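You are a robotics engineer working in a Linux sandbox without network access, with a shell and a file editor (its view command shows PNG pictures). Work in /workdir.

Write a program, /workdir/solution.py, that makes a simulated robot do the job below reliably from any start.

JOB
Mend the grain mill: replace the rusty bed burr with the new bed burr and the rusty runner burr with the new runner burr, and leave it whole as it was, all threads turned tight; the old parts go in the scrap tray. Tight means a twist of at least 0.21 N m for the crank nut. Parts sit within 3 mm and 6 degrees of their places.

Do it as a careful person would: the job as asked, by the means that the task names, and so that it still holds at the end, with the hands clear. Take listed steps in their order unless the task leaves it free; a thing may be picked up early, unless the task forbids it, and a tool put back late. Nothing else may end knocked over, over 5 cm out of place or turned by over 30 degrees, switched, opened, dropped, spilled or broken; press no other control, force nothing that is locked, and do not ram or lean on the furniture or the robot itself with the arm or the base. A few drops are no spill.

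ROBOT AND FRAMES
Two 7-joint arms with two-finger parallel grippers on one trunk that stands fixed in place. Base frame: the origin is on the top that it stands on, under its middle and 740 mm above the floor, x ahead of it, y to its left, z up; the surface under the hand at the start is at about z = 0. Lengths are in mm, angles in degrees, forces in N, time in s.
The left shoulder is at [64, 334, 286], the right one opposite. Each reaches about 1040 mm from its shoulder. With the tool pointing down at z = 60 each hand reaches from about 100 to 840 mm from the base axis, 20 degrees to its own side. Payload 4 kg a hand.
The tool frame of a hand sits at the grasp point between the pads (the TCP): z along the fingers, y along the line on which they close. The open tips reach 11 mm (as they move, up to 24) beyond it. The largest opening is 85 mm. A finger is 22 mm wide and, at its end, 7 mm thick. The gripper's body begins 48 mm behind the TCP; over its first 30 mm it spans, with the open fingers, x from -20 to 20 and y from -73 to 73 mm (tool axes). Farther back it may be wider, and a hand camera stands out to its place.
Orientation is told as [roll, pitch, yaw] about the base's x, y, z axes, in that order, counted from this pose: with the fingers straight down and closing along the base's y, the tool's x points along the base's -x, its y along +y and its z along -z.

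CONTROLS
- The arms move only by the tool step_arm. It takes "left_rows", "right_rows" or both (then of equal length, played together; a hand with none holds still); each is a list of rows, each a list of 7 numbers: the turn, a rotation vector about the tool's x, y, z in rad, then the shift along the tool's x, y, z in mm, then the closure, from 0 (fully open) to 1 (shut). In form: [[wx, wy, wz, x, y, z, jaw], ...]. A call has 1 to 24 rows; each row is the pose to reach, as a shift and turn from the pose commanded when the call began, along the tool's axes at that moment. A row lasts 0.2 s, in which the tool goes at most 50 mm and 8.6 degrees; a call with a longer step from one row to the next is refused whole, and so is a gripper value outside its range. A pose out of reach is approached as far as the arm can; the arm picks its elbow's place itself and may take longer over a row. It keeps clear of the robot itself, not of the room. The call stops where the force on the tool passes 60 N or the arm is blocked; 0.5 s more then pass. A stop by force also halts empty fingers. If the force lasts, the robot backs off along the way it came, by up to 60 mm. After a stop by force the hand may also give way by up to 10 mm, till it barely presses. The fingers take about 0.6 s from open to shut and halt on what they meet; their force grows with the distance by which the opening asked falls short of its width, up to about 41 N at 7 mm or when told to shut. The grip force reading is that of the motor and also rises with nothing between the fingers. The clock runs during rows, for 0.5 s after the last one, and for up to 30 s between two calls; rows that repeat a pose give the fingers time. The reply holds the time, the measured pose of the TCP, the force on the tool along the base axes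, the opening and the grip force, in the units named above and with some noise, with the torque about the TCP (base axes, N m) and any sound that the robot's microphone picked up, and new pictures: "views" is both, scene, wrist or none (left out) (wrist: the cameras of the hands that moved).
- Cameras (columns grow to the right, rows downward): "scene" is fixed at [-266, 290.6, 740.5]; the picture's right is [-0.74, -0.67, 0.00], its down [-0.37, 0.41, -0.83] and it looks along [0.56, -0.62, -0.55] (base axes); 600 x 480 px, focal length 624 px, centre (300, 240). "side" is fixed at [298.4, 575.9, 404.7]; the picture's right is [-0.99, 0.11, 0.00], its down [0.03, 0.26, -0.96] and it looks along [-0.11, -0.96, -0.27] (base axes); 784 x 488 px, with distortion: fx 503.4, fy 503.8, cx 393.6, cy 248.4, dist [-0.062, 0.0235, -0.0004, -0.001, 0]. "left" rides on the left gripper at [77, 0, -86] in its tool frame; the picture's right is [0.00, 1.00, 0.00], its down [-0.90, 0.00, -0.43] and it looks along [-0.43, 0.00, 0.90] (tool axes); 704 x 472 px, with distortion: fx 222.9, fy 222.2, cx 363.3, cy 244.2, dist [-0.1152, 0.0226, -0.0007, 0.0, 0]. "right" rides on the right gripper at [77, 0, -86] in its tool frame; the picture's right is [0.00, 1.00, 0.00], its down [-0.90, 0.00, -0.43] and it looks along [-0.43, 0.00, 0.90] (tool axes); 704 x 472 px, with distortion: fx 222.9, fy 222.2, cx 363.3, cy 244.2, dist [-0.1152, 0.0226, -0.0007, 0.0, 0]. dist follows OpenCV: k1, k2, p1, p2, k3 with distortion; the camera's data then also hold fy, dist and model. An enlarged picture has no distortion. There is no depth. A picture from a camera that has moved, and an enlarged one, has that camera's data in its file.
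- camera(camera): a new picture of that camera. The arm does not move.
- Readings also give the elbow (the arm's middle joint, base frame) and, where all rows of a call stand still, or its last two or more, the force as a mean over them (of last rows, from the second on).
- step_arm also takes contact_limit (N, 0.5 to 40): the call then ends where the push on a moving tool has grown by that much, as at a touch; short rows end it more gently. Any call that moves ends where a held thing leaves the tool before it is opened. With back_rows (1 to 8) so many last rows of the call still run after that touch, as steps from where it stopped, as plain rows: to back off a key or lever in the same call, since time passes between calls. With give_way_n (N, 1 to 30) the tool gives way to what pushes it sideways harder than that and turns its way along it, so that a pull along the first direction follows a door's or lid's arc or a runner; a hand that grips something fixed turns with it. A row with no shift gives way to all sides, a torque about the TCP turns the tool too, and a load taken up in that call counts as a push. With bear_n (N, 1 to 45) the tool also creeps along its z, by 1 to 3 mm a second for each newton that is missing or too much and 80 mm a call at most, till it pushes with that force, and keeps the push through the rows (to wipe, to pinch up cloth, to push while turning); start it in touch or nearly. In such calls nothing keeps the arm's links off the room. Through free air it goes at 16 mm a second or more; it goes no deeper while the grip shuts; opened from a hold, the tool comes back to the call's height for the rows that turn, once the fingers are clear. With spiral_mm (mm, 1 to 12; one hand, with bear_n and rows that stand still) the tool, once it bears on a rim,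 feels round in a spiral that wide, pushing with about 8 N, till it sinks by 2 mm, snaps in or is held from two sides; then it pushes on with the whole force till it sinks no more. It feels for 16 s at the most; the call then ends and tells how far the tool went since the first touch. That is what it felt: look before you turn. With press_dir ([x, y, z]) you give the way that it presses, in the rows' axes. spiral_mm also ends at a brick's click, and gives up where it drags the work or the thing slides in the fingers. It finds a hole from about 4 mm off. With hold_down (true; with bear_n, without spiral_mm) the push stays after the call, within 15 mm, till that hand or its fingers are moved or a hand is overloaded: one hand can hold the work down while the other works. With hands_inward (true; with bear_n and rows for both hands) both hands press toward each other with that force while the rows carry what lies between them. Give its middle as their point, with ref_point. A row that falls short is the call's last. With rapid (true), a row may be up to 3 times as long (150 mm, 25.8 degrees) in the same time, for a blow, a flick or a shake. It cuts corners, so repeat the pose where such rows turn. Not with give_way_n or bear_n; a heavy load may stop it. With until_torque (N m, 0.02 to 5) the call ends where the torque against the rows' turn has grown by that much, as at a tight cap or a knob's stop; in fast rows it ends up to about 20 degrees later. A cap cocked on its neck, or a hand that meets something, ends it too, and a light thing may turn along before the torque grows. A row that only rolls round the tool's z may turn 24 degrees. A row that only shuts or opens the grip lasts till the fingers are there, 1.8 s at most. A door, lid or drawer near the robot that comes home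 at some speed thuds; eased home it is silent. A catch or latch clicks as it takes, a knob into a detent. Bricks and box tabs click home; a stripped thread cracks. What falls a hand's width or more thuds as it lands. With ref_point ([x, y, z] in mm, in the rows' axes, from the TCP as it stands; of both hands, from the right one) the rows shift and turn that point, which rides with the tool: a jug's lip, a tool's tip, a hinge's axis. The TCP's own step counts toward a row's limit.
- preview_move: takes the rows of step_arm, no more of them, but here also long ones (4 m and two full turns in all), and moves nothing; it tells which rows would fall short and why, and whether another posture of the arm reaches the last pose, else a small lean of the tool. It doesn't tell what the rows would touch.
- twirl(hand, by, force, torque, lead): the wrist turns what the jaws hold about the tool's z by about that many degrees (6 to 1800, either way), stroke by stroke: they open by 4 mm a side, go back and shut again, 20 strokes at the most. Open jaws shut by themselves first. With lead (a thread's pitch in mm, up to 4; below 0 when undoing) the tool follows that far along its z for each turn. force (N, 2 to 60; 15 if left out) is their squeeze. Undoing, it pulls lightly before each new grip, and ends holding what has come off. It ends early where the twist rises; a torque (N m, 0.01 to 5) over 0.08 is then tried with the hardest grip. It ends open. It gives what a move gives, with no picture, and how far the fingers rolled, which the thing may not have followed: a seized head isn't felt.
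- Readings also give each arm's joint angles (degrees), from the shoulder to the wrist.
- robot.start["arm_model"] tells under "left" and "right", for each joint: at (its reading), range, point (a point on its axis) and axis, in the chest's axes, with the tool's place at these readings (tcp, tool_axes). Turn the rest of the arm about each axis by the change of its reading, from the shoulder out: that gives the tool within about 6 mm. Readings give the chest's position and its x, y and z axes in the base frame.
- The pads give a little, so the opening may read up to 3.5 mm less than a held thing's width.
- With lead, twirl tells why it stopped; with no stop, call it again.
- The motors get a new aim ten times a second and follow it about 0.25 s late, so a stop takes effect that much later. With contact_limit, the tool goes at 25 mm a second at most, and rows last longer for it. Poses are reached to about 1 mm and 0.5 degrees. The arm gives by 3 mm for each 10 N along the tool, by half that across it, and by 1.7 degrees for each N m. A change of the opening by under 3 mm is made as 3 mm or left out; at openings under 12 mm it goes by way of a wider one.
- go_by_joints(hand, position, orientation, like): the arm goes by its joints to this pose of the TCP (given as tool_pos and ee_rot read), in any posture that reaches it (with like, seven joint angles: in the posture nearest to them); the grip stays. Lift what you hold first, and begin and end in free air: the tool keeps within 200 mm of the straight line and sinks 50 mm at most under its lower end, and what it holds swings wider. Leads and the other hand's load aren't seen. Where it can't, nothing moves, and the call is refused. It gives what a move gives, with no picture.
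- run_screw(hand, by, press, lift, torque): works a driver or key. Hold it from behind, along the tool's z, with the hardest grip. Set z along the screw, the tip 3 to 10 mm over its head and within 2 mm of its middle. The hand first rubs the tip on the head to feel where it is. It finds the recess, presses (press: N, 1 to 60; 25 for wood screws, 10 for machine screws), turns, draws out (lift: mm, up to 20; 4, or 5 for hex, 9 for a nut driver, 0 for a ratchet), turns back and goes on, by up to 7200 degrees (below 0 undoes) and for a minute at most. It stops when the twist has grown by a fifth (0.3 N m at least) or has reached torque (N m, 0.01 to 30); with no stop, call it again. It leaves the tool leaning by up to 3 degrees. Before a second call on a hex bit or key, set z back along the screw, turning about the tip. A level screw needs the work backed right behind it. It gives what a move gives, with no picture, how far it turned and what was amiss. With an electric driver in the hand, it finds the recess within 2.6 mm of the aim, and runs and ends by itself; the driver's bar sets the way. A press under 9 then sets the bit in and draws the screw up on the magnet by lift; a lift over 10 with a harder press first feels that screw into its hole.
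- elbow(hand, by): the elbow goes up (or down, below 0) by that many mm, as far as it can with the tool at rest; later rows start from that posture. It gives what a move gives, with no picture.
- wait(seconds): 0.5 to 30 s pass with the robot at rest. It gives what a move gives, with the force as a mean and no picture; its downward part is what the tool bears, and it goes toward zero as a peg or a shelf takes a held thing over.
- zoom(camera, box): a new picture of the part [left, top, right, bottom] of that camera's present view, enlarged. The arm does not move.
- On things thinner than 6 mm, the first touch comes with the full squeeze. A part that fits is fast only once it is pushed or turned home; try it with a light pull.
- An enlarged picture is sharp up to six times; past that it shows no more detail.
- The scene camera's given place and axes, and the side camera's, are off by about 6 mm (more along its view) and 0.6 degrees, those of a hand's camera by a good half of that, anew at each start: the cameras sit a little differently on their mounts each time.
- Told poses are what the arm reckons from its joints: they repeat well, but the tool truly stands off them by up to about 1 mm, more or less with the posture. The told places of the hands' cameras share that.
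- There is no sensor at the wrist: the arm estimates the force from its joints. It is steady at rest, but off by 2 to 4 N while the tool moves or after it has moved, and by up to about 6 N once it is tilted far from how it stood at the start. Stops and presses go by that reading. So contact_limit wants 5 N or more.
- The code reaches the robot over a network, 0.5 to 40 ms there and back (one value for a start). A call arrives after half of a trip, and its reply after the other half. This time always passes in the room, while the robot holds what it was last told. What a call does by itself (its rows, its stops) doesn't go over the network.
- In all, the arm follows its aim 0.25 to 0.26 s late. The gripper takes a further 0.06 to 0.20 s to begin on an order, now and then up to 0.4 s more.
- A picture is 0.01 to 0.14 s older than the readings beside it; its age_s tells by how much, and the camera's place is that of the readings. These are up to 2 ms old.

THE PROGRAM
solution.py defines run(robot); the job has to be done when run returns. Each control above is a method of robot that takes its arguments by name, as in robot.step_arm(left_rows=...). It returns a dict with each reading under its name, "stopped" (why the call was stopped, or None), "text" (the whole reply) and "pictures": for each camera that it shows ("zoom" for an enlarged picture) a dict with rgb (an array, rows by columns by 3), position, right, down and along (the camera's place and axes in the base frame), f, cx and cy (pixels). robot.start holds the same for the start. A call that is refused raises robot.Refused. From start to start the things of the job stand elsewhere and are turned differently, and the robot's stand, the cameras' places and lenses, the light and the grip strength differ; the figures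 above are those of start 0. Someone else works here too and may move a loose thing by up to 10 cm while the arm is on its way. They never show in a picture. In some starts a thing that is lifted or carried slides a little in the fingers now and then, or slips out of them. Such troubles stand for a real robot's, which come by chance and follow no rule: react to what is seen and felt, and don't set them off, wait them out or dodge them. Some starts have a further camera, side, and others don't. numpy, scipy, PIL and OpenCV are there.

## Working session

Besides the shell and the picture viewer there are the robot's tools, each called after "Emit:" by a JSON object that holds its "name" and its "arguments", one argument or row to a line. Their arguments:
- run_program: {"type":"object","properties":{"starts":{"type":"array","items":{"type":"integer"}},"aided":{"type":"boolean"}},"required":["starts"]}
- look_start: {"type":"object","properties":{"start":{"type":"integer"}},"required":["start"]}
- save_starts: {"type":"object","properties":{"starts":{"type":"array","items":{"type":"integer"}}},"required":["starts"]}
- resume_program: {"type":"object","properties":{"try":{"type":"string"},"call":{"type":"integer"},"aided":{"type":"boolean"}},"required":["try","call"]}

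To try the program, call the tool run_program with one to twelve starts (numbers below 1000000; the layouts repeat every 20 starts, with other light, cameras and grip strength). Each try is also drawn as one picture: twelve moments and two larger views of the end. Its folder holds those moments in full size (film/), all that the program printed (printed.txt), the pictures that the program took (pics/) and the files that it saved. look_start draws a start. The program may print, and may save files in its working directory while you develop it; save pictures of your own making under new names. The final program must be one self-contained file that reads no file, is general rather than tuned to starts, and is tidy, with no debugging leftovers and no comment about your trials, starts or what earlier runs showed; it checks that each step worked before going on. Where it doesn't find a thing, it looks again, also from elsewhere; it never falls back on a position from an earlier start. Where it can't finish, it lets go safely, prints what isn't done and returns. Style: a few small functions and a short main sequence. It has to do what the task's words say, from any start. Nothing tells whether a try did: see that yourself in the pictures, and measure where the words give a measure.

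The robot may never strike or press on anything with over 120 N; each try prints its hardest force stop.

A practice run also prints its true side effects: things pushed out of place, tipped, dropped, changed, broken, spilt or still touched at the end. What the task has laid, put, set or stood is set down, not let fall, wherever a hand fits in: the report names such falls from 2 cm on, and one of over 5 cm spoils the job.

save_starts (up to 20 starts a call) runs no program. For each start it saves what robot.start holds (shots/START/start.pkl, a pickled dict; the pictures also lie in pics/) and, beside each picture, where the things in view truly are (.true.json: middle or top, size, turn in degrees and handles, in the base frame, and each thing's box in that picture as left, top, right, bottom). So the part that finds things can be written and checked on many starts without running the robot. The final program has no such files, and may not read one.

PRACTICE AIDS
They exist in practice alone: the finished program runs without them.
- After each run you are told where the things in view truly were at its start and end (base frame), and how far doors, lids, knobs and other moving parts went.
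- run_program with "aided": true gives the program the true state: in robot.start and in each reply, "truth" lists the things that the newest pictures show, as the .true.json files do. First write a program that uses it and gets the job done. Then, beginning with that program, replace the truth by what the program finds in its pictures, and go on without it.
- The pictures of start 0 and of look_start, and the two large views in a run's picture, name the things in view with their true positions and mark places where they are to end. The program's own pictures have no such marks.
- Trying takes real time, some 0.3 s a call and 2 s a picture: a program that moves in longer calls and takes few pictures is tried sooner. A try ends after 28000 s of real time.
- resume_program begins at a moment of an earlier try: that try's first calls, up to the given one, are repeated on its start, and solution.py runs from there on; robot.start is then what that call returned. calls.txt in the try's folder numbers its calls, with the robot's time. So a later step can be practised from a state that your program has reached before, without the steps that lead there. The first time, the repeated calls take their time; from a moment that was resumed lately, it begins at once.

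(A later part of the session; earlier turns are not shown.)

```bash
cd /workdir && cat src/g_handle.py
```

```text
# ---------------------------------------------------------------- finding and taking a part

GOOD_FIT = 0.25     # of an outline where the part is expected
SEARCH_SPOTS = [(0, 0, 0), (170, -330, 0), (100, 250, 0), (-60, -300, 0), (330, 200, 0)]    # from the mill


def sight(arm, part, guess, span, turn=None):
    """Fit a part's outline to a close picture: its score and pose."""
    view = arm.zoom(apply(guess, part.outline[:, :3]), span + 4)
    if view is None:
        return 0.0, guess
    score, found = fit(view, part.outline, guess, span, min(part.period / 2, 45 if turn is None else turn))
    LOG("sight", part.name, "%.2f" % score, P(found), TRUE(part))  # DEV
    OVER(view, part.outline, found, part.name + " %.2f" % score, guess, arm)  # DEV
    return score, found


def check_hold(arm):
    """See how the held part sits, as it may have slid down between the fingers; tells whether it shows."""
    part, guess = arm.part, arm.tool @ arm.hold
    view = arm.zoom(apply(guess, part.outline[:, :3]), 12)
    fits = [fit(view, part.outline, shifted(guess, -drop * UP), 6) for drop in np.arange(0, 10, 1.5)]
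    worth = [score - 0.02 * (guess - found)[2, 3] - min(gap(guess, found) / 10, 0.4) ** 2 for score, found in fits]
    score, found = fit(view, part.outline, fits[np.argmax(worth)][1], 1.5, min(part.period / 2, 6))
    LOG("hold", part.name, "%.2f" % score, np.round((found - guess)[:3, 3], 1), np.round(worth, 2), TRUE(part))  # DEV
    OVER(view, part.outline, found, part.name + " %.2f" % score, guess, arm)  # DEV
    if score > GOOD_FIT:
        arm.hold = np.linalg.inv(arm.tool) @ found
    return score > GOOD_FIT


def look_past_hand(arm):
    """A picture that ends at the hand's own fingertips."""
    view = arm.look()
    view.rgb = view.rgb[:int(view.project(apply(arm.tool, np.array([12.0, 0, 12])))[1])]
    return view


def in_the_clear(view, heights, z):
    """Map of where a view shows a level, with none of the mapped heights before or behind it."""
    cells = GRID + z * UP
    rays = (view.position - cells) / (view.position[2] - z)
    levels = np.arange(0, view.position[2] - 40, 10)
    clear = [read_map(heights, cells + rays * (level - z)) <= level for level in levels]
    return np.all(clear, 0) * view.sample(np.ones(view.rgb.shape[:2]), view.project(cells))


def patches(bench, part, views, z):
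    """Map of how plainly a level shows a patch of the part's colour and size, apart from the known things."""
    known = bench.obstacles() + placed(bench.tray, TRAY_INSIDE * (part.colour == "steel"))
    heights = ((beside(GRID, known) < 5) * np.float32(known)[:, 5]).max(2) * (z < PLATE_Z)
    clear = [in_the_clear(view, heights, z) for view in views]
    shown = sum(weight * view.plane(part.colour, z) for weight, view in zip(clear, views))

    def share(shape):
        kernel = shape(*np.meshgrid(*[np.arange(-36, 37) * CELL] * 2)).astype(float)
        return cv2.filter2D(shown, -1, kernel) / (cv2.filter2D(sum(clear), -1, kernel) + 0.7 * kernel.sum())
    return share(ring(0, 0.8 * part.radius)) - share(ring(1.8 * part.radius, 1.8 * part.radius + 12))


def leads(bench, part, views, tried):
    """Up to two new places worth a close look, on the table or on the mill: their promise, middle and floor."""
    floors, on_mill = np.array([0, PLATE_Z, 160]), around(bench.mill, 75) & ~around(bench.mill, 30)
    levels = floors + part.middle[2] + 5
    weights = [bench.table & around(part.pose, 110 * len(views)), *[0.5 * on_mill * (len(views) > 2)] * 2]
    promise = np.array([weight * patches(bench, part, views, z) for weight, z in zip(weights, levels)])
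    for _ in range(2):
        for point in tried:
            promise[abs(levels - point[2]) < 40] *= ~around(pose(point), 30)
        k, *cell = np.unravel_index(promise.argmax(), promise.shape)
        if promise.max() > 0.12:
            tried.append(GRID[tuple(cell)] + levels[k] * UP)
            yield promise.max(), tried[-1], floors[k]


def teeth(views, bed):
    """How plainly the top of a bed burr at this pose shows its 24 teeth; middling if no view faces it."""
    rings = apply(bed, np.array([unit(np.arange(360)).T * radius + 12 * UP for radius in (19, 21, 23, 25)]))
    shades = [np.log(view.sample(view.rgb, view.project(rings)) + 10).mean((0, 2))
              for view in views if (view.position - bed[:3, 3]) @ bed[:3, 2] > 70]
    return max((abs(np.fft.rfft(shade))[22:27].max() for shade in shades), default=1.5)


def settled(bench, part, where, views):
    """A fitted pose, set straight where the part must be lying flat or sitting on the spindle."""
    if part in (bench.old_bed, bench.new_bed):
        ways = (where, where @ part.handles[1].foot)
        LOG("teeth", [(round(lean_of(way)), round(teeth(views, way), 1)) for way in ways])  # DEV
        where = min(ways, key=lean_of) if part is bench.old_bed else max(ways, key=partial(teeth, views))
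    if lean_of(where) < 7:
        where = pose(where[:3, 3], yaw_of(where if part.period else part.pose))
        if bench.on_spindle(where):
            where[:2, 3] = bench.mill[:2, 3]
    drop = min(np.array([0, 18, PLATE_Z, part.seat_z]) - part.underside(where), key=abs)
    return shifted(where, drop * (abs(drop) < 3) * UP)


def possible(bench, part, where, views):
    """Whether a fit can be the part, and not the burr under its seat, a shadow or a picture on the leaflet."""
    if gap(where, bench.mill) < 12 and where[2, 3] < part.seat_z - 6:
        return False
    if part is bench.crank and all(view.shows("wood", apply(where, KNOB)).mean() < 0.05 for view in views):
        return False
    return beside(apply(where, part.middle), bench.fixtures()).min() > 0


def examine(bench, part, point, floor):
    """Look at a point from three sides: how well the part fits there, in whatever attitude, and its pose."""
    arm, views = bench.left, []
    park(bench, bench.right)
    for _ in range(3):
        if hover(bench, arm, point, views):
            views += filter(None, [arm.zoom(point[None], np.linalg.norm(part.shell - part.middle, axis=1).max() + 30)])
    if len(views) < 2:
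        return 0.0, part.pose
    score, found = fit_freely(views, part, point, floor)
    EXAMINED(bench, part, point, floor, views, score, found)  # DEV
    return score if possible(bench, part, found, views) else 0.0, settled(bench, part, found, views)


def see_tray(bench, view, enough):
    """Note where the tray stands now; tells whether it shows well enough for that."""
    score, tray = fit(view, TRAY_RIM, bench.tray, 105, 15)
    steel = view.shows("steel", apply(tray, TRAY_RIM[None, :, :3] * 0.7)).mean()
    LOG("tray again %.2f steel %.2f" % (score, steel), P(tray))  # DEV
    if min(score, steel) > enough:
        bench.tray = tray
    return min(score, steel) > enough


def rounds(bench, part):
    """Sets of leads: from where the part was last believed to be, from round the mill, then from all over."""
    arm, views, tried = bench.left, [], []
    seat = [(0.4, apply(bench.seat(part), part.middle) + 8 * UP, part.seat_z)]
    early, late = (seat, []) if gap(part.pose, bench.mill) < 30 else ([], seat)
    yield early
    for spot in (part.pose[:3, 3] * [1, 1, 0], *(bench.mill[:3, 3] + SEARCH_SPOTS)):
        for _ in range(2):
            hover(bench, arm, spot, views[-1:])
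            views.append(look_past_hand(arm))
            see_tray(bench, views[-1], 0.52)
            SEARCHED(bench, part, views[-1])  # DEV
        yield chain(leads(bench, part, views, tried), late if len(views) == 2 else [])


def search(bench, part):
    """Find a missing part; a poorer fit will do once nothing better has shown from several sides."""
    best, where = 0.0, None
    park(bench, bench.right)
    for enough, some in zip((0.43, 0.39, 0.35, 0.33, 0.32, 0.31, 0.3), rounds(bench, part)):
        for promise, point, floor in some:
            LOG("likely", part.name, "%.2f" % promise, np.round(point), TRUE(part))  # DEV
            score, found = examine(bench, part, point, floor)
            if score + promise / 4 > best:
                best, where = score + promise / 4, found
            if best > 0.43:
                break
        if best > enough:
            part.pose, part.missing = where, False
            return
    raise Hopeless(f"the {part.name} was not found")


def comforts(bench, arm, part, width, poses, grips):
    """How well each grip (columns) suits taking or leaving a part at each of these equally high poses (rows)."""
    poses, floor = np.array(poses), part.underside(poses[0])
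    batches = [(some[:, None] @ grips).reshape(-1, 4, 4) for some in np.array_split(poses, len(poses) // 50 + 1)]
    return np.hstack([bench.comfort(arm, part, width, tools, floor) for tools in batches]).reshape(len(poses), -1)


def plan_grip(bench, arm, part, width, grips, goals):
    """The best grip by which a part can be taken and left at one of the goals, or None."""
    taking = comforts(bench, arm, part, width, [part.pose], grips)[0]
    grips, taking = grips[taking > 0], taking[taking > 0]
    if not len(grips) or not goals:
        return None
    ends, leaving = np.array(goals)[:, None] @ grips, comforts(bench, arm, part, width, goals, grips)
    LOG("plan", part.name, arm.side, "grips", len(grips), "pairs", (leaving > 0).sum())  # DEV
    scores = (leaving > 0) * bench.central(goals) * (np.minimum(taking, leaving) + 0.2 * (taking + leaving))
    at = best_in_reach(bench, arm, scores, np.broadcast_to(part.pose @ grips, ends.shape), ends)
    return None if at is None else grips[at[1]]


def clasp(arm, part, width):
    """Shut the fingers on a part; tells whether it is held."""
    arm.grip(width - 10)
    if not arm.feels(width):
        return False
    arm.part, arm.width, arm.hold = part, width, np.linalg.inv(arm.tool) @ part.pose
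    return True


def close_on(arm, part, width, grip):
    """Come down round a part and grip it; tells whether it is held."""
    tool = part.pose @ grip
    touched = arm.move(tool, stride=5, contact_limit=8)
    if not touched or arm.tool[2, 3] < tool[2, 3] + 3:
        arm.settle(shifted(tool, (arm.tool[2, 3] + 1.5 - tool[2, 3]) * touched * UP))
        if clasp(arm, part, width):
            arm.hold[1, 3] = np.linalg.inv(grip)[1, 3]
            return True
        arm.grip(width + 16)
    arm.refused.append(tool)
    arm.rise(part.height + 20)
    return False


def lift_clear(bench, arm):
    """Raise the held part off the spindle or whatever it lies on."""
    where = arm.tool @ arm.hold
    rise = TIP_Z + 10 - where[2, 3] if bench.on_spindle(where) else 30
    if rise > 3 and arm.rise(rise):
        raise Failed(f"the {arm.part.name} is stuck")


def take(bench, arm, part, handle, tilts, goals):
    """Pick a part up so that it can be left at one of the goals; tells whether the arm can."""
    for _ in range(4):
        grip = plan_grip(bench, arm, part, handle.width, handle.grips(tilts=tilts), goals)
        if grip is None:
            return False
        known, seated = part.pose, bench.on_spindle(part.pose)
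        across, height = (known @ grip)[:3, 1], max(TIP_Z + 20 - known[2, 3] - handle.tip_z, 30) if seated else 80
        above = pose(height * (UP - across[2] * across))
        arm.opening = handle.width + 16
        travel(bench, arm, above @ known @ grip)
        score, found = sight(arm, part, known, *((3, 8) if seated else (12, 45) if lean_of(known) < 5 else (5, 4)))
        if score > GOOD_FIT:
            part.pose = shifted(found, known[:3, 3] - found[:3, 3]) if seated else found
        elif not seated and lean_of(known) < 5:
            part.lose(known, "is not where it was")
        if gap(known, part.pose) < 8 and abs(wrap(yaw_of(known) - yaw_of(part.pose))) < 10:
            arm.move(above @ part.pose @ grip)
            if close_on(arm, part, handle.width, grip):
                lift_clear(bench, arm)
                return True
    part.lose(part.pose, "could not be gripped")


def let_go(arm, rise):
    part, arm.part = arm.part, None
    part.pose = arm.tool @ arm.hold
    arm.grip(arm.width + 16)
    arm.rise(rise)


def free_fingers(arm):
    """Set down whatever is between the fingers right where it is, open them and draw back."""
    arm.part, arm.slipped = None, False
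    arm.grip(arm.opening)
    if arm.read("grip_width") > arm.opening + 2:
        arm.move(shifted(arm.tool, (20 - arm.tool[2, 3]) * UP), stride=5, contact_limit=6)
    arm.grip(arm.width + 16)
    arm.rise(80)


# ---------------------------------------------------------------- laying a part down

UPRIGHT = (np.eye(4),)
LEFT_FRONT = np.array([250.0, 100, 0])  # where the left hand works best
NEAREST, NEARBY, ANYWHERE = 0, 15, 99   # by how much a spot may be worse than the best


def ways_up(bench, part, where):
    """The attitudes in which to put down a part that lies so: a quarter turn nearer to upright, or else the same."""
    spins = range(0, 360, 180 if part is bench.crank else 60)
    sides = [pose([0, 0, 0], roll=90) @ pose([0, 0, 0], spin) for spin in spins]
    same = [shifted(where, -where[:3, 3])]
    return [sides, same] if lean_of(where) > 150 else [UPRIGHT, same] if lean_of(where) > 45 else [UPRIGHT]


def free_room(bench, part, points):
    """Level distance from a 2-D array of points to all that is not known to be bare table."""
    bare = cv2.distanceTransform(bench.bare.astype(np.uint8), cv2.DIST_L2, 5) * CELL
    return np.minimum(read_map(bare, points), beside(points, bench.obstacles(part)).min(2))


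def free_spots(bench, arm, part, size, spread):
    """Bare spots near the mill, off the way to the tray, where this arm and the left one work with ease."""
    spots, shunned = GRID[::10, ::10].reshape(-1, 3), bench.fixtures() + placed(bench.tray, TRAY_INSIDE)
    room = np.min([free_room(bench, part, spots[None])[0], beside(spots, shunned).min(1) - 35, spots[:, 0] - 40], 0)
    spots, room = spots[room > size + 14], room[room > size + 14]
    if not len(spots):
        raise Failed(f"there is no room for the {part.name}")
    grips = part.handles[0].grips(headings=range(0, 360, 20), tilts=part.tilts[-1:] if arm is bench.left else (0, 20))
    ease = [np.sort(comforts(bench, hand, part, part.handles[0].width, [*map(pose, spots)], grips))[:, -5:].mean(1)
            for hand in {arm, bench.left}]
    distance = np.linalg.norm(spots - bench.mill[:3, 3], axis=1)
    worth = 1.5 * np.min(ease, 0) + np.minimum(room - size, 40) / 2 - distance / 12
    chosen = []
    for k in np.argsort(-worth):
        if worth[k] >= worth.max() - spread and all(np.linalg.norm(spots[k] - spot) > 80 for spot in chosen):
            chosen.append(spots[k])
    return chosen[:30]


def onward_ease(bench, part, poses):
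    """How well the left hand can go on with a part from each of these poses: to mount it or to turn it further up."""
    if lean_of(poses[0]) < 45:
        handle = part.handles[0]
        return comforts(bench, bench.left, part, handle.width, poses, handle.grips(tilts=part.tilts[-1:])).max(1)
    goals = free_places(bench, bench.left, part, ways_up(bench, part, poses[0])[0], ANYWHERE)
    ease = np.zeros(len(poses))
    for handle in part.handles:
        grips = handle.grips()
        leaving = comforts(bench, bench.left, part, handle.width, goals, grips).max(0)
        taking = comforts(bench, bench.left, part, handle.width, poses, grips[leaving > 0])
        ease = np.maximum(ease, np.minimum(taking, leaving[leaving > 0]).max(1, initial=0))
    return np.minimum(ease, 25)


def free_places(bench, arm, part, attitudes=UPRIGHT, spread=NEAREST):
    """Poses for a part on the table, from which the left hand can take it again and go on with it."""
    size = 40 if lean_of(attitudes[0]) > 45 or part is bench.crank else part.radius
    turns = [pose([0, 0, 0], yaw) @ attitude for attitude in attitudes for yaw in range(0, 360, 20)]
    hulls = carried(np.array(turns), part.shell)
    offsets = (hulls.min(1) + hulls.max(1) * [1, 1, 0]) / [2, 2, 1]
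    goals = np.array([shifted(turn, spot - offset) for spot in free_spots(bench, arm, part, size, spread)
                      for turn, offset in zip(turns, offsets)])
    ease = onward_ease(bench, part, goals) - 99 * (free_room(bench, part, carried(goals, part.shell[::2])).min(1) < 10)
    return list(goals[ease >= min(0.7 * ease.max(), ease.max())])


def tray_places(bench, part):
    """Poses in the tray: its far end for the tall runner, any free spot for the bed."""
    away = np.sign((bench.tray[:3, 3] - bench.left.shoulder) @ bench.tray[:3, 0])
    along = (32, 55) if part is bench.old_runner else (-64, -55, -40, -20, 40, 55, 64)
    spots = apply(bench.tray, np.array([[away * u, v, 4] for u in along for v in (0, -16, 16)]))
    room = beside(spots, bench.obstacles(part)).min(1)
    spots = spots[room > min(part.radius + 9, room.max() - 3)]
    return [pose(spot, yaw) for spot in spots for yaw in range(0, 360, 30)]


def best_goal(bench, arm, *choices):
    """The goal at which the arm can best leave what it holds, from the first list that has one."""
    for goals in filter(None, choices):
        tools = np.array(goals) @ np.linalg.inv(arm.hold)
        scores = bench.comfort(arm, arm.part, arm.width, tools, arm.part.underside(goals[0]) - 1)
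        at = best_in_reach(bench, arm, scores * bench.central(goals)[:, 0], tools)
        if at is not None:
            return goals[at[0]]
    raise Failed(f"the {arm.part.name} cannot be brought to its place")


def stand_off(bench, arm, goal, z, back):
    """Hold the part at a height, short of its goal where there is room, so that the camera sees both."""
    tool = shifted(goal, (z - arm.part.underside(goal)) * UP) @ np.linalg.inv(arm.hold)
    tools = np.array([shifted(tool, -back * k * unit(tool_angles(tool)[0])) for k in (1, 0.7, 0.4, 0)])
    room = np.minimum(clearance(tools, hand_balls(arm.width), bench.obstacles(arm.part)), 4 * arm.reach(tools))
    travel(bench, arm, tools[(np.minimum(room, 20) * arm.trust(tools).round()).argmax()])


def lower(bench, arm, goal):
    """Set the held part down at a goal; tells whether nothing was in the way."""
    part, tipped = arm.part, lean_of(arm.part.pose) > 45
    travel(bench, arm, shifted(goal @ np.linalg.inv(arm.hold), 40 * UP))
    if not tipped:
        check_hold(arm)
    tool = goal @ np.linalg.inv(arm.hold)
    touched = arm.move(shifted(tool, -8 * UP), stride=5, contact_limit=6)
    LOG("set down at", P(arm.tool @ arm.hold), "short %.1f" % (arm.tool[2, 3] - tool[2, 3]))  # DEV
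    if not touched or arm.tool[2, 3] > tool[2, 3] + (25 if tipped else 9):     # a tipped part sags in the fingers
        arm.refused.append(tool)
        arm.rise(40)
        return False
    let_go(arm, 70)
    score, part.pose = sight(arm, part, goal, 10, 10)
    if tipped or score < GOOD_FIT:
        score, part.pose = examine(bench, part, apply(goal, part.middle), 0)
    if score < GOOD_FIT:
        part.lose(goal, "is not where it was put")
    return True


def looks_bare(bench, arm, goal):
    """Look past the held part at its goal; a hand that leans far cannot see it and has to feel."""
    if abs(tool_angles(goal @ np.linalg.inv(arm.hold))[1]) > 40 or lean_of(goal) > 45:
        return True
    stand_off(bench, arm, goal, 110, arm.part.radius + 14)
    view, spot = arm.look(), apply(goal, arm.part.core[None]) * [1, 1, 0]
    LOG("spot wood %.2f black %.2f" % (view.shows("wood", spot).mean(), view.shows("black", spot).mean()))  # DEV
    return (view.shows("wood", spot) + view.shows("black", spot)).mean() > 0.4     # the hand and the crank are black


def lay_aside(bench, arm, *choices):
    """Put the held part on the table, at a goal from the first list that has one in reach."""
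    goal = best_goal(bench, arm, *choices)
    if not looks_bare(bench, arm, goal) or not lower(bench, arm, goal):
        bench.bare &= ~around(goal, 40)
        raise Failed(f"something lies where the {arm.part.name} was to go")


def lay_in_tray(bench, arm):
    """See where the tray stands now, and set the held part down in it."""
    for z, back in ((140, 110), (250, 140)):
        stand_off(bench, arm, best_goal(bench, arm, tray_places(bench, arm.part)), z, back)
        if see_tray(bench, arm.look(), 0.3) and lower(bench, arm, best_goal(bench, arm, tray_places(bench, arm.part))):
            return
    raise Failed("no free place was found in the scrap tray")


def can_slide(bench, part, shift):
    """Whether a part can go so far over the table, if need be along something, without taking the tray with it."""
    track = part.hull(part.pose) + np.outer([0, 0.3, 0.6, 1], shift)[:, None]
    rooms = beside(track, bench.obstacles(part)).min((1, 2))
    in_tray = beside(track[:, track[0, :, 2] < 20], placed(bench.tray, TRAY_INSIDE)) < 0
    return rooms.min() > min(rooms[0], 0) - 15 and (in_tray == in_tray[0]).all()


def pushes(bench, arm, part):
    """Pushes along the table with shut fingers: for each its worth and the hand's first and last pose.

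    Where there is no room behind the part, the fingers come down on it and drag it.
    """
    balls, others = hand_balls(0), bench.obstacles(part)
    body, middle = part.balls(part.pose), apply(part.pose, part.core).mean(0) * [1, 1, 0]
    fingers = Handle(0, 0).grips(headings=range(0, 360, 30), tilts=(-30, -15, 0, 15, 30))
    for way, length in product(unit(np.arange(0, 360, 15)).T, (40, 70)):
        along, aside = np.array([way, np.cross(UP, way)]) @ (body[:, :3] - middle).T
        rears = np.where(abs(aside) < body[:, 3] + 7, along - body[:, 3], 0)
        room = min(free_room(bench, part, part.hull(part.pose)[None] + length * way).min(), 50)
        gain = room + length / 7 * way @ unit(bearing(LEFT_FRONT - middle))
        for back in (-22, -12, 10, 22, 40) if can_slide(bench, part, length * way) else ():
            height = part.underside(part.pose) + 3 if back > 0 else body[rears.argmin(), 2]
            first, halfway, last = (pose(middle + (rears.min() + by) * way + height * UP) @ fingers
                                    for by in np.linspace(-back, length - min(back, 7), 3))
            margin = np.min([clearance(first, balls, bench.obstacles() if back > 0 else others), arm.reach(first),
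                             clearance(halfway, balls, others), clearance(last, balls, others),
                             arm.reach(pose(90 * UP) @ last)], 0)
            at = margin.argmax()
            yield (margin[at] > 1) * (30 + gain + min(margin[at], 10) + 20 * (back > 0)), first[at], last[at]


def nudge(bench, arm, part):
    """Push a part that no grip suits to where there is more room, if the arm can; it is missing after that."""
    worth, firsts, lasts = map(np.array, zip((0, arm.tool, arm.tool), *pushes(bench, arm, part)))
    at = best_in_reach(bench, arm, worth, firsts, lasts)
    if at is None:
        return
    first, shift = firsts[at], (lasts - firsts)[at][:3, 3]
    arm.opening = 0.0
    travel(bench, arm, shifted(first, 90 * UP))
    arm.move(first, stride=5, contact_limit=8)
    if arm.tool[2, 3] < first[2, 3] + np.ptp(part.hull(part.pose)[:, 2]) / 2 + 5:
        arm.move(shifted(arm.tool, shift), stride=5, contact_limit=16)
    arm.refused.append(first)
    arm.rise(90)
    LOG("nudged by", np.round(shift), arm.side, "at z %.0f" % first[2, 3], "from", P(part.pose))  # DEV
    part.lose(shifted(part.pose, shift * 0.7), "had to be pushed clear")


# ---------------------------------------------------------------- putting a part on the spindle

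def seats(bench, part):
    """Where a part may go; the crank has to suit the runner's square as it stands."""
    if part is bench.crank:
        return [bench.seat(part) @ pose([0, 0, 0], wrap(yaw_of(bench.new_runner.pose) - part.yaw, 90))]
    step = 10 if part is bench.nut else part.period or 360
    return [bench.seat(part) @ pose([0, 0, 0], yaw) for yaw in range(0, 360, step)]


def aim(bench, arm, goal):
    """Measure the held part against the spindle's tip: the tool pose that puts it at its goal."""
    part = arm.part
    stand_off(bench, arm, goal, TIP_Z + 10, part.radius + 14)
    if not check_hold(arm):
        raise Failed(f"the {part.name} has shifted in the fingers")
    tip = pose(bench.mill[:3, 3] + TIP_Z * UP)
    view = arm.zoom(tip[None, :3, 3], 14)
    score, tip = fit(view, TIP, tip, 2.5)
    LOG("tip %.2f" % score, np.round(tip[:2, 3] - bench.mill[:2, 3], 2))  # DEV
    if score > 0.4:
        goal = shifted(goal, (tip[:3, 3] - goal[:3, 3]) * [1, 1, 0])
    return goal @ np.linalg.inv(arm.hold)


def press_down(arm, force, rows=None, **options):
    down = (-UP @ arm.tool[:3, :3]).tolist()
    arm.step(rows or arm.rows([arm.tool] * 5), bear_n=force, press_dir=down, **options)


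def swung(arm, yaw):
    """The tool pose that turns the held part about its own axis."""
    middle = (arm.tool @ arm.hold)[:3, 3]
    return pose(middle, yaw) @ pose(-middle) @ arm.tool


def slide_on(arm, tool):
    """Lower the held part along the spindle to this tool pose; tells whether it got there."""
    def short():
        return arm.tool[2, 3] - tool[2, 3]
    above = shifted(tool, short() * UP)
    arm.move(above, stride=20)
    arm.settle(above)
    for _ in range(4):
        arm.move(shifted(arm.tool, -(short() + 4) * UP), stride=5, contact_limit=8)
        LOG("short %.1f" % short())  # DEV
        if short() < 1.5:
            return True
        before = short()
        press_down(arm, 10, spiral_mm=2.5)
        LOG("after spiral short %.1f" % short())  # DEV
        if short() > before - 2 and arm.part.period:
            press_down(arm, 8, arm.rows([swung(arm, yaw) for yaw in (1.5, 3, 4.5, 3, 0, -1.5, -3, -4.5, -3, 0)]))
            LOG("after wiggle short %.1f" % short())  # DEV
        if short() < 1.5 or short() > before - 2:
            return short() < 4.5    # whatever could catch it lies higher than that
    return False


def put_on(bench, arm, rest=0.0):
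    """Put the held part on the spindle, down to rest above its seat."""
    for _ in range(2):
        goal = best_goal(bench, arm, seats(bench, arm.part))
        if slide_on(arm, shifted(aim(bench, arm, goal), rest * UP)):
            return
        lift_clear(bench, arm)
    raise Failed(f"the {arm.part.name} does not go on")


def square_up(arm):
    """Turn the seated part that is still held to how it was."""
    score, found = sight(arm, arm.part, arm.tool @ arm.hold, 3, 8)
    off = wrap(arm.part.yaw + 1 - yaw_of(found), arm.part.period)
    if score > GOOD_FIT and abs(off) > 1.5:
        arm.move(swung(arm, off), stride=5)
```

```bash
cd /workdir && cat src/h_job.py
```

```text
# ---------------------------------------------------------------- the crank nut

PITCH = 1.25
THREAD = 7.5        # how far the nut rises till it is off
STROKE = 170.0


def nut_rise(bench):
    return max(bench.nut.pose[2, 3] - bench.nut.seat_z, 0)


def nut_grip(bench, turn):
    """The grip on the nut with the hand turned from straight ahead."""
    heading = bearing(bench.mill[:3, 3] - bench.left.shoulder) + turn - yaw_of(bench.nut.pose)
    return bench.nut.handles[0].grips(headings=[heading], tilts=[0])[0]


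def roll(arm, angle, rise, **options):
    """Roll the hand clockwise about its own axis."""
    count = int(abs(angle) / 24) + 1
    turn, shift, jaw = np.radians(angle) / count, -rise / count, 1 - arm.opening / 85
    return arm.step([[0, 0, turn * k, 0, 0, shift * k, jaw] for k in range(1, count + 1)], **options)


def stroke(bench, angle, **options):
    """Take the nut anew and turn it along its thread, clockwise by angle; tells whether it was stopped."""
    arm, nut, turn = bench.left, bench.nut, np.sign(angle) * STROKE / 2
    width, grip = nut.handles[0].width, nut_grip(bench, turn)
    if arm.part:
        arm.part = None
        arm.grip(width + 10)
        roll(arm, arm.polar(arm.tool)[3] - turn, (nut.pose @ grip)[2, 3] - arm.tool[2, 3])
        arm.settle(nut.pose @ grip)
        held = clasp(arm, nut, width)
    else:
        arm.opening = width + 16
        travel(bench, arm, shifted(nut.pose @ grip, 35 * UP))
        held = close_on(arm, nut, width, grip)
    if not held:
        nut.lose(nut.pose, "is not on the spindle")
    rise = nut_rise(bench)
    stopped = roll(arm, angle, max(-PITCH * angle / 360, -rise), **options)
    rise = np.clip(rise - PITCH * (turn - arm.polar(arm.tool)[3]) / 360, 0, THREAD)
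    nut.pose = shifted(bench.seat(nut), rise * UP)
    LOG("rise %.2f" % rise)  # DEV
    return stopped


def comes_free(arm):
    """Try the held nut with a light pull."""
    tool, before = arm.tool, arm.read("contact_force")[2]
    arm.move(shifted(tool, 4 * UP), shifted(tool, 4 * UP))
    LOG("pull %.1f" % (arm.read("contact_force")[2] - before))  # DEV
    if arm.read("contact_force")[2] - before > -5:
        return True
    arm.move(tool)
    return False


def unscrew(bench):
    for _ in range(28):
        stroke(bench, -STROKE)
        if nut_rise(bench) > THREAD - 0.01 and comes_free(bench.left):
            return lift_clear(bench, bench.left)
    raise Failed("the crank nut does not come off")


def is_tight(bench):
    """Turn the held nut on till the fingers slide round it, then measure the twist that it bears."""
    arm = bench.left
    stroke(bench, 45)
    arm.part, arm.opening = None, 45.0
    arm.call("twirl", hand=arm.side, by=90, force=60, torque=0.27, lead=PITCH)
    tight = "torque asked" in (arm.reading["stopped"] or "")
    arm.rise(40)
    return tight


def screw_on(bench):
    for _ in range(28):
        near = nut_rise(bench) < 1.5
        stopped = stroke(bench, STROKE, **({"until_torque": 0.35} if near else {}))
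        if (stopped or nut_rise(bench) == 0) and is_tight(bench):
            bench.nut.pose = bench.seat(bench.nut)
            return
    raise Failed("the crank nut does not get tight")


# ---------------------------------------------------------------- the steps of the job

def fetch(bench, part):
    """Bring a part, with either hand and any grip, nearer to standing where the left hand takes it well."""
    hands = ((bench.left, bench.right), (bench.right, bench.left))
    for (arm, other), spread in product(hands, (ANYWHERE,) if lean_of(part.pose) > 45 else (NEARBY, ANYWHERE)):
        park(bench, other)
        for attitudes in ways_up(bench, part, part.pose):
            goals = free_places(bench, arm, part, attitudes, spread)
            if any(take(bench, arm, part, handle, handle.tilts, goals) for handle in part.handles):
                return lay_aside(bench, arm, goals)
    for arm, other in hands if part.underside(part.pose) < 20 else ():
        park(bench, other)
        nudge(bench, arm, part)
    raise Failed(f"the {part.name} is out of reach")


def pick_up(bench, part, goals):
    """Get a part into the left hand so that it can be left at one of the goals."""
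    for _ in range(7):
        park(bench, bench.right)
        if lean_of(part.pose) < 5 and take(bench, bench.left, part, part.handles[0], part.tilts, goals):
            return
        fetch(bench, part)
    raise Failed(f"the {part.name} cannot be taken as it must")


def take_off(bench, part):
    """Take a part off the mill and stand it on the table."""
    for _ in range(7):
        if lean_of(part.pose) < 5 and part.pose[2, 3] < 3:
            return
        if not bench.on_spindle(part.pose):
            fetch(bench, part)
            continue
        goals = free_places(bench, bench.left, part)
        if part is bench.nut:
            unscrew(bench)
        else:
            pick_up(bench, part, goals)
        lay_aside(bench, bench.left, goals)
    raise Failed(f"the {part.name} does not stand on the table")


def scrap(bench, part):
    """Put a part into the tray."""
    goals = tray_places(bench, part)
    if (abs(part.hull(np.linalg.inv(bench.tray) @ part.pose)[:, :2]) > [101, 61]).any():
        pick_up(bench, part, goals)
        lay_in_tray(bench, bench.left)


def mount(bench, part):
    """Put a part on its seat in the mill."""
    arm = bench.left
    pick_up(bench, part, seats(bench, part))
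    put_on(bench, arm)
    if part is bench.crank:
        square_up(arm)
    let_go(arm, TIP_Z + 20 - part.seat_z - part.handles[0].tip_z)
    seat = pose(bench.seat(part)[:3, 3], yaw_of(part.pose))
    score, found = sight(arm, part, seat, 3, 8)
    part.pose = pose(seat[:3, 3], yaw_of(found))
    if score < GOOD_FIT:
        part.lose(seat, "is not on its seat")


def fasten(bench, nut):
    """Put the nut on the spindle and turn it tight."""
    if not bench.on_spindle(nut.pose):
        pick_up(bench, nut, seats(bench, nut))
        put_on(bench, bench.left, THREAD)
        nut.pose = shifted(bench.seat(nut), THREAD * UP)
    screw_on(bench)


def put_down_anywhere(bench, arm):
    """Put the held part on the table as near to upright as can be, or else back where it lay."""
    part = arm.part
    travel(bench, arm, arm.from_polar(-30 * arm.sign, 350, 330))
    arm.refused.clear()
    choices = [free_places(bench, arm, part, attitudes, spread)
               for attitudes in ways_up(bench, part, part.pose) for spread in (NEARBY, ANYWHERE)]
    lay_aside(bench, arm, *choices, [part.pose] if part.underside(part.pose) < 3 else [])


def empty_hands(bench):
    """After a mishap, put down whatever is held."""
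    for arm in (bench.left, bench.right):
        if arm.slipped:
            free_fingers(arm)
        elif arm.part and bench.on_spindle(arm.tool @ arm.hold) and arm.part.underside(arm.tool @ arm.hold) < TIP_Z:
            part = arm.part
            part.pose, part.missing = arm.tool @ arm.hold, True
            free_fingers(arm)
        elif arm.part:
            put_down_anywhere(bench, arm)


def persist(bench, action, *parts):
    """Do a step, starting it anew after a mishap."""
    for attempt in range(12):
        try:
            empty_hands(bench)
            if any(part.missing for part in parts):
                search(bench, *parts)
            elif attempt and bench.mill is not None:
                park(bench, bench.left)
            return action(bench, *parts)
        except Failed as mishap:
            print(mishap)
            LOG("MISHAP", mishap)  # DEV
    raise Hopeless("it keeps going wrong")


def give_up(bench):
    """Put down whatever is held and draw the hands back."""
    try:
        empty_hands(bench)
    except (Failed, Hopeless):
        for arm in (bench.left, bench.right):
            if arm.part or arm.slipped:
                free_fingers(arm)


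def run(robot):
    bench = Bench(Arm(robot, "left"), Arm(robot, "right"))
    steps = [(take_off, bench.nut), (take_off, bench.crank), (take_off, bench.hopper),
             (scrap, bench.old_runner), (scrap, bench.old_bed),
             (mount, bench.new_bed), (mount, bench.new_runner),
             (mount, bench.hopper), (mount, bench.crank), (fasten, bench.nut)]
    try:
        persist(bench, survey)
        while steps:
            STAGE(bench, *steps[0])  # DEV
            persist(bench, *steps[0])
            steps.pop(0)
            bench.left.refused.clear()
        bench.left.rise(60)
        EXTRA(bench.left)  # DEV
        print("the mill is mended")
    except Hopeless as trouble:
        print(f"{trouble}; not done:", ", ".join(f"{action.__name__} {part.name}" for action, part in steps))
        EXTRA(bench.left)  # DEV
        give_up(bench)
    print("t", bench.left.reading["t"])  # DEV
```

```bash
cd /workdir && cat src/f_bench.py
```

```text
# ---------------------------------------------------------------- the bench

@dataclass
class Bench:
    """What is known of the table and the things on it."""
    left: Arm
    right: Arm
    nut: Part = field(default_factory=crank_nut)
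    crank: Part = field(default_factory=mill_crank)
    hopper: Part = field(default_factory=mill_hopper)
    old_runner: Part = field(default_factory=lambda: runner_burr("rusty runner burr", "rust"))
    old_bed: Part = field(default_factory=lambda: bed_burr("rusty bed burr", "rust"))
    new_runner: Part = field(default_factory=lambda: runner_burr("new runner burr", "steel"))
    new_bed: Part = field(default_factory=lambda: bed_burr("new bed burr", "steel"))
    mill: np.ndarray = None
    tray: np.ndarray = None
    bare: np.ndarray = None                         # map of where the table is known to be free
    others: list = field(default_factory=list)      # obstacles that the job has no use for

    @property
    def parts(self):
        return [self.nut, self.crank, self.hopper, self.old_runner, self.old_bed, self.new_runner, self.new_bed]

    @property
    def table(self):
        """Map of how far the table reaches from the mill that is bolted to it."""
        return (GRID_X < self.mill[0, 3] + 440) & (abs(GRID_Y - self.mill[1, 3]) < 590)

    def seat(self, part):
        return pose(self.mill[:3, 3] + part.seat_z * UP, part.yaw)

    def on_spindle(self, where):
        return gap(where, self.mill) < 6 and lean_of(where) < 7

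    def central(self, poses):
        """Less for places far from the mill, from which a part might roll off the table."""
        return np.interp([gap(where, self.mill) for where in poses], [300, 600], [1, 0.35])[:, None]

    def fixtures(self):
        return placed(np.eye(4), TRUNK_SOLIDS) + self.others

    def obstacles(self, but=None):
        found = self.fixtures() + placed(self.mill, MILL_SOLIDS)
        found += placed(self.tray, TRAY_SOLIDS) if self.tray is not None else []
        known = [part for part in self.parts if part.pose is not None and not part.missing and part is not but]
        return found + [solid for part in known for solid in bounds(part)]

    def comfort(self, arm, part, width, tools, floor=0.0):
        """How well each tool pose suits taking or leaving a part that rests at this height; 0 if it does not."""
        balls, result = hand_balls(width + 16), np.zeros(len(tools))
        radii = balls[:, 3] + 17 * (balls[:, 3] > 40)   # fittings stand out from the wrist
        lowest = (tools[:, 2, :3] @ balls[:, :3].T + tools[:, 2, 3:] - radii).min(1) - floor
        fine = np.flatnonzero((lowest > 0.3) & (abs(tools[:, 2, 1]) < 0.42))
        reach = np.minimum(arm.reach(tools[fine]), arm.reach(pose(110 * UP) @ tools[fine]))
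        fine, reach = fine[reach > 3], reach[reach > 3]
        solids = [solid for solid in self.obstacles(part) if solid[5] > floor + 1]
        room = in_batches(partial(clearance, balls=balls, obstacles=solids), tools[fine])
        margin = np.min([reach, room, 25 * lowest[fine] - 5], 0)
        extra = np.minimum(room, 60) / 20 + reach / 30 - 8 * tools[fine, 2, 2]
        result[fine] = (margin > 3) * (np.minimum(margin, 25) + extra)
        return result


def load_balls(arm, tools):
    """The hand and what it holds as balls, for a way through these tool poses."""
    if not arm.part:
        return hand_balls(arm.opening)
    load = arm.part.balls(arm.hold)
    if max(lean_of(tool @ arm.hold) for tool in tools) > 20:
        load[:, 4] = load[:, 3]
    return np.vstack([hand_balls(arm.width), load])


def detours(arm, target):
    """Lists of poses to go by, with their costs: up, across and down, with the hand leaning or set upright."""
    ends = []
    for end in (arm.polar(arm.tool), arm.polar(target)):
        raised = [(lift, end + [0, 0, lift, 0, 0, 0]) for lift in (0, 20, 50, 90, 140, 200, 270)]
        upright = [(lift + 60, [top, top * [1, 1, 1, 1, 0, 0]]) for lift, top in raised[2::2] if np.hypot(*end[4:]) > 5]
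        ends.append([(lift, [top]) for lift, top in raised] + upright)
    for (up, first), (down, last) in product(*ends):
        halfway = (first[-1] + last[-1]) / 2
        nearer, neutral = halfway * [1, 0.8, 1, 1, 1, 1], (-55 * arm.sign, 400, 300, halfway[3])
        for cost, via in ((0, []), (30, [nearer]), (250, [neutral])):
            yield up + cost + down, first + via + last[::-1]


def routes(bench, arm, target):
    """Ways to a pose, each with its room and its margin of reach; best first."""
    start, obstacles, found = arm.tool, [], []
    top = shifted(start, 270 * UP)[None]
    for solid in bench.obstacles(arm.part):
        overlap = max(4 - clearance(top, load_balls(arm, top), [solid])[0], 0)    # that rising would not end
        obstacles.append((*solid[:4], solid[4] - overlap, *solid[5:]))
    if gap(start, target) > 80 or start[:3, 2] @ target[:3, 2] < 0.9:
        obstacles.append((0, 0, 999, 999, 0, 70, 0))    # keep above low things that were not noticed
    for cost, detour in sorted(detours(arm, target), key=lambda way: way[0]):
        corners = [arm.from_polar(*corner) for corner in detour]
        poses = np.array(arm.path([corners[0], *corners], 20.0))
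        room = min(clearance(poses, load_balls(arm, corners), obstacles).min(), 20)
        reach = np.clip(arm.reach(poses).min(), -24, 3)
        corners = [corner for corner in corners if min(abs(corner - end).max() for end in (start, target)) > 0.01]
        found.append((room + reach / 2 - cost / 100, corners, room, reach))
        if room == 20 and reach == 3:
            break
    return [route[1:] for route in sorted(found, key=lambda route: -route[0])]


def travel(bench, arm, target):
    """Take the hand to a pose by the best way that the arm can follow, and keep its elbow up."""
    if arm.reading["t"] > TIME_LIMIT:
        raise Hopeless("the time is up")

    def will_do(corners, room, reach):
        return room > 14 and reach == 3 and not arm.refused or room > 0 and arm.can_follow(*corners, target)
    ways = routes(bench, arm, target)[:20:4]
    corners = next((way for way in ways if will_do(*way)), ways[0])[0]
    LOG("travel room %.0f reach %.0f via" % next(w[1:] for w in ways if w[0] is corners), [round(c[2, 3]) for c in corners])  # DEV
    arm.parked = False
    if arm.move(*corners, target, stride=30.0 if arm.part else 40.0):
        arm.straighten()
        arm.refused.append(target)
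        raise Failed(f"the {arm.side} arm was held up on its way")
    if abs(np.sin(np.radians(arm.read("joint angles")[1:3])).prod()) > 0.4:
        arm.call("elbow", hand=arm.side, by=250)


def can_reach(bench, arm, tool):
    """Whether the arm can come down to a tool pose."""
    above = shifted(tool, 90 * UP)
    corners, room, _ = routes(bench, arm, above)[0]
    if room > 0 and arm.can_follow(*corners, above, tool):
        return True
    arm.refused.append(tool)
    return False


def best_in_reach(bench, arm, scores, *tools):
    """Index of the best score whose tool poses the arm can get to, or None."""
    for _ in range(25):
        worth = scores * np.prod([arm.trust(some) for some in tools], 0)
        at = np.unravel_index(worth.argmax(), worth.shape)
        if worth[at] < 2:
            break
        LOG("try %.1f" % worth[at], *[np.round(arm.polar(some[at])) for some in tools])  # DEV
        if all(can_reach(bench, arm, some[at]) for some in tools):
            return at
    return None


def hover(bench, arm, point, unlike=()):
    """Bring the camera to where it sees a point, from another side than in those views; tells whether it can."""
    ahead, balls, obstacles = bearing(point - arm.shoulder), hand_balls(85), bench.obstacles()
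    tools = np.array([pose(point * [1, 1, 0], ahead + turn) @ tool_pose([-back, side, z], 0, tilt)
                      for z in (250, 320, 400) for back, tilt in ((40, 0), (130, 20), (-60, 0), (220, 35))
                      for turn in (0, -45, 45, -85, 85) for side in (0, -140, 140)])
    rays = carried(tools, balls[:1, :3])[:, 0] - point
    rays /= np.linalg.norm(rays, axis=1, keepdims=True)
    lines = point + rays[:, None] * np.arange(65, 200, 15)[:, None]
    hidden = ((beside(lines, obstacles) < 10) & (lines[..., 2:] < np.array(obstacles)[:, 5])).any((1, 2))
    earlier = [(view.position - point) / np.linalg.norm(view.position - point) for view in unlike]
    novelty = np.min([np.full(len(tools), 0.6), *(np.linalg.norm(rays - ray, axis=1) for ray in earlier)], 0)
    room = np.minimum(clearance(tools, balls, obstacles), arm.reach(tools))
    worth = np.minimum(room, 20) + 15 * ~hidden + 20 * novelty - np.arange(len(tools)) / 30
    at = best_in_reach(bench, arm, (room > 8) * worth, tools)
    if at is not None:
        arm.opening = 85.0
        travel(bench, arm, tools[at])
    return at is not None


def park(bench, arm):
    if not arm.parked:
        travel(bench, arm, arm.from_polar(*PARKING[arm.side]))
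        arm.unfold(*PARKING[arm.side])
        arm.parked = True


# ---------------------------------------------------------------- the first look round

PARKING = {"left": (45, 300, 450), "right": (-95, 300, 450)}
LOOKOUTS = [(-45, 280, 420), (0, 330, 400), (-70, 480, 400), (-35, 480, 400)]


def find(arm, views, name, marks, yaws, enough):
    """Where a thing stands; looks again from elsewhere till it shows."""
    for lookout in (None, *LOOKOUTS[1:]):
        if lookout:
            arm.straighten()
            arm.unfold(*lookout)
            views.append(arm.look())
        score, where = match(views, marks, yaws, agree=2)
        LOG(name, "%.2f" % score, P(where))  # DEV
        if score > enough:
            return where
    raise Failed(f"the {name} was not found")


def calibrate(bench, views):
    """Look at the spindle's tip from several sides to learn both its place and the camera's error."""
    arm, tip, seen = bench.left, pose(bench.mill[:3, 3] + TIP_Z * UP), []
    outline, ahead = np.vstack([TIP, circle(4.3, 0), circle(14.3, 0)]), bearing(tip[:3, 3] - arm.shoulder)
    for turn, tilt, back, z in ((0, 0, 40, 330), (75, 0, 0, 250), (45, 30, 0, 270), (0, 0, 70, 250), (-75, 0, 0, 250)):
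        travel(bench, arm, tool_pose(bench.mill[:3, 3] - back * unit(ahead + turn) + z * UP, ahead + turn, tilt))
        views.append(arm.look())
        view = arm.zoom(tip[None, :3, 3], 32)
        score, found = fit(view, outline, tip, 16)
        if score > 0.25:
            tip = fit(view, TIP, found, 1)[1]
            seen.append((view, view.project(tip[:3, 3])))
        LOG("cal %.2f" % score, P(tip))  # DEV
    if len(seen) < 4:
        raise Failed("the crank nut was not found on the mill")

    def misses(x):
        off = [(View(view.picture, x[:6]).project(x[6:]) - pixel) / view.scale(x[6:]) for view, pixel in seen]
        return np.concatenate([np.ravel(off) / 0.25, x[:3] / 3.5, x[3:6] / 0.35, [(x[8] - TIP_Z) / 0.7]])
    solved = least_squares(misses, np.r_[np.zeros(6), tip[:3, 3]], loss="soft_l1").x
    LOG("calib", np.round(solved, 2), np.round(misses(solved)[:-7] * .25, 2))  # DEV
    arm.mount, bench.mill[:2, 3] = solved[:6], solved[6:8]


def note_mill(bench, views):
    """Note how the mill and its crank are turned, to put all back that way."""
    yaws = np.arange(-180, 180, 1.0)
    bars = np.array([[bench.mill[:3, 3] + r * unit(yaw) + 169 * UP for r in range(40, 70, 3)] for yaw in yaws])
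    dark = sum(view.shows("black", bars).mean(1) for view in views)
    crank_yaw = bearing(sum(unit(yaw) for yaw in yaws[dark > 0.9 * dark.max()]))
    plates = [fit(views[0], box(*size, PLATE_Z, count=20), bench.mill, 2, 12) for size in ((120, 128), (128, 120))]
    bench.mill = pose(bench.mill[:3, 3], yaw_of(max(plates, key=lambda plate: plate[0])[1]))
    LOG("crank yaw %.1f plate %.1f" % (crank_yaw, yaw_of(bench.mill)), [round(p[0], 2) for p in plates])  # DEV
    for part in bench.parts:
        part.yaw = yaw_of(bench.mill) if part in (bench.old_bed, bench.new_bed) else crank_yaw
        if part not in (bench.new_bed, bench.new_runner):
            part.pose = bench.seat(part)


def find_new_burrs(bench, views):
    """The two steel discs, told apart by a close look at one."""
    first = match(views, DISC_MARKS, agree=3)
    second = match(views, DISC_MARKS, allowed=~around(first[1], 50), agree=3)
    LOG("discs %.2f %.2f" % (first[0], second[0]), P(first[1]), P(second[1]))  # DEV
    burrs = [bench.new_bed, bench.new_runner]
    hover(bench, bench.left, first[1][:3, 3])
    views.append(bench.left.look())
    fits = [sight(bench.left, burr, first[1], 12) for burr in burrs]
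    if fits[1][0] > fits[0][0]:
        burrs.reverse(), fits.reverse()
    burrs[0].pose, burrs[0].missing = fits[0][1], fits[0][0] < GOOD_FIT
    burrs[1].pose, burrs[1].missing = second[1], second[0] < 0.6


def note_table(bench, views):
    """Find the tray, the leaflet, the new burrs and whatever else stands on the table."""
    bench.tray = find(bench.left, views, "scrap tray", TRAY_MARKS, range(0, 180, 10), 0.7)
    score, leaflet = match(views, LEAFLET_MARKS, range(-30, 31, 3), agree=2)
    LOG("leaflet %.2f" % score, P(leaflet))  # DEV
    bench.others = placed(leaflet, LEAFLET_SOLIDS) if score > 0.5 else []
    find_new_burrs(bench, views)
    solid = [np.max([cv2.blur(view.plane("table", z), (3, 3)) for view in views], 0) < 0.6 for z in (0, 25, 50, 75)]
    known = bench.obstacles() + placed(bench.tray, TRAY_INSIDE)
    unknown = solid[0] & solid[1] & (beside(GRID, known).min(2) > 12)
    count, labels = cv2.connectedComponents(cv2.morphologyEx(unknown.astype(np.uint8), cv2.MORPH_OPEN, np.ones((7, 7))))
    for blob in (labels == k for k in range(1, count)):
        middle, radius = cv2.minEnclosingCircle(GRID[blob][:, :2].astype(np.float32))
        if radius < 90 and solid[0][around(pose([*middle, 0]), radius + 25) & ~blob].mean() < 0.35:
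            bench.others.append((*middle, 0, 0, radius, 25 * sum(level[blob].mean() > 0.3 for level in solid) + 10, 0))
            LOG("other", np.round(bench.others[-1]))  # DEV
    own = [around(part.pose, 45) for part in (bench.new_bed, bench.new_runner) if not part.missing]
    bench.bare = np.any([~solid[0], *own], 0) & bench.table
    SAVE("bare.png", bench.bare)  # DEV


def survey(bench):
    views = [arm.view(arm.lens) for arm in (bench.right, bench.left)]
    bench.right.unfold(*PARKING["right"])
    bench.right.parked = True
    bench.left.unfold(*LOOKOUTS[0])
    views.append(bench.left.look())
    bench.mill = find(bench.left, views, "mill", MILL_MARKS, range(-45, 45, 9), 0.55)
    calibrate(bench, views)
    views[1:] = [View(view.picture, bench.left.mount) for view in views[1:]]
    note_mill(bench, views[-5:])
    note_table(bench, views)
```

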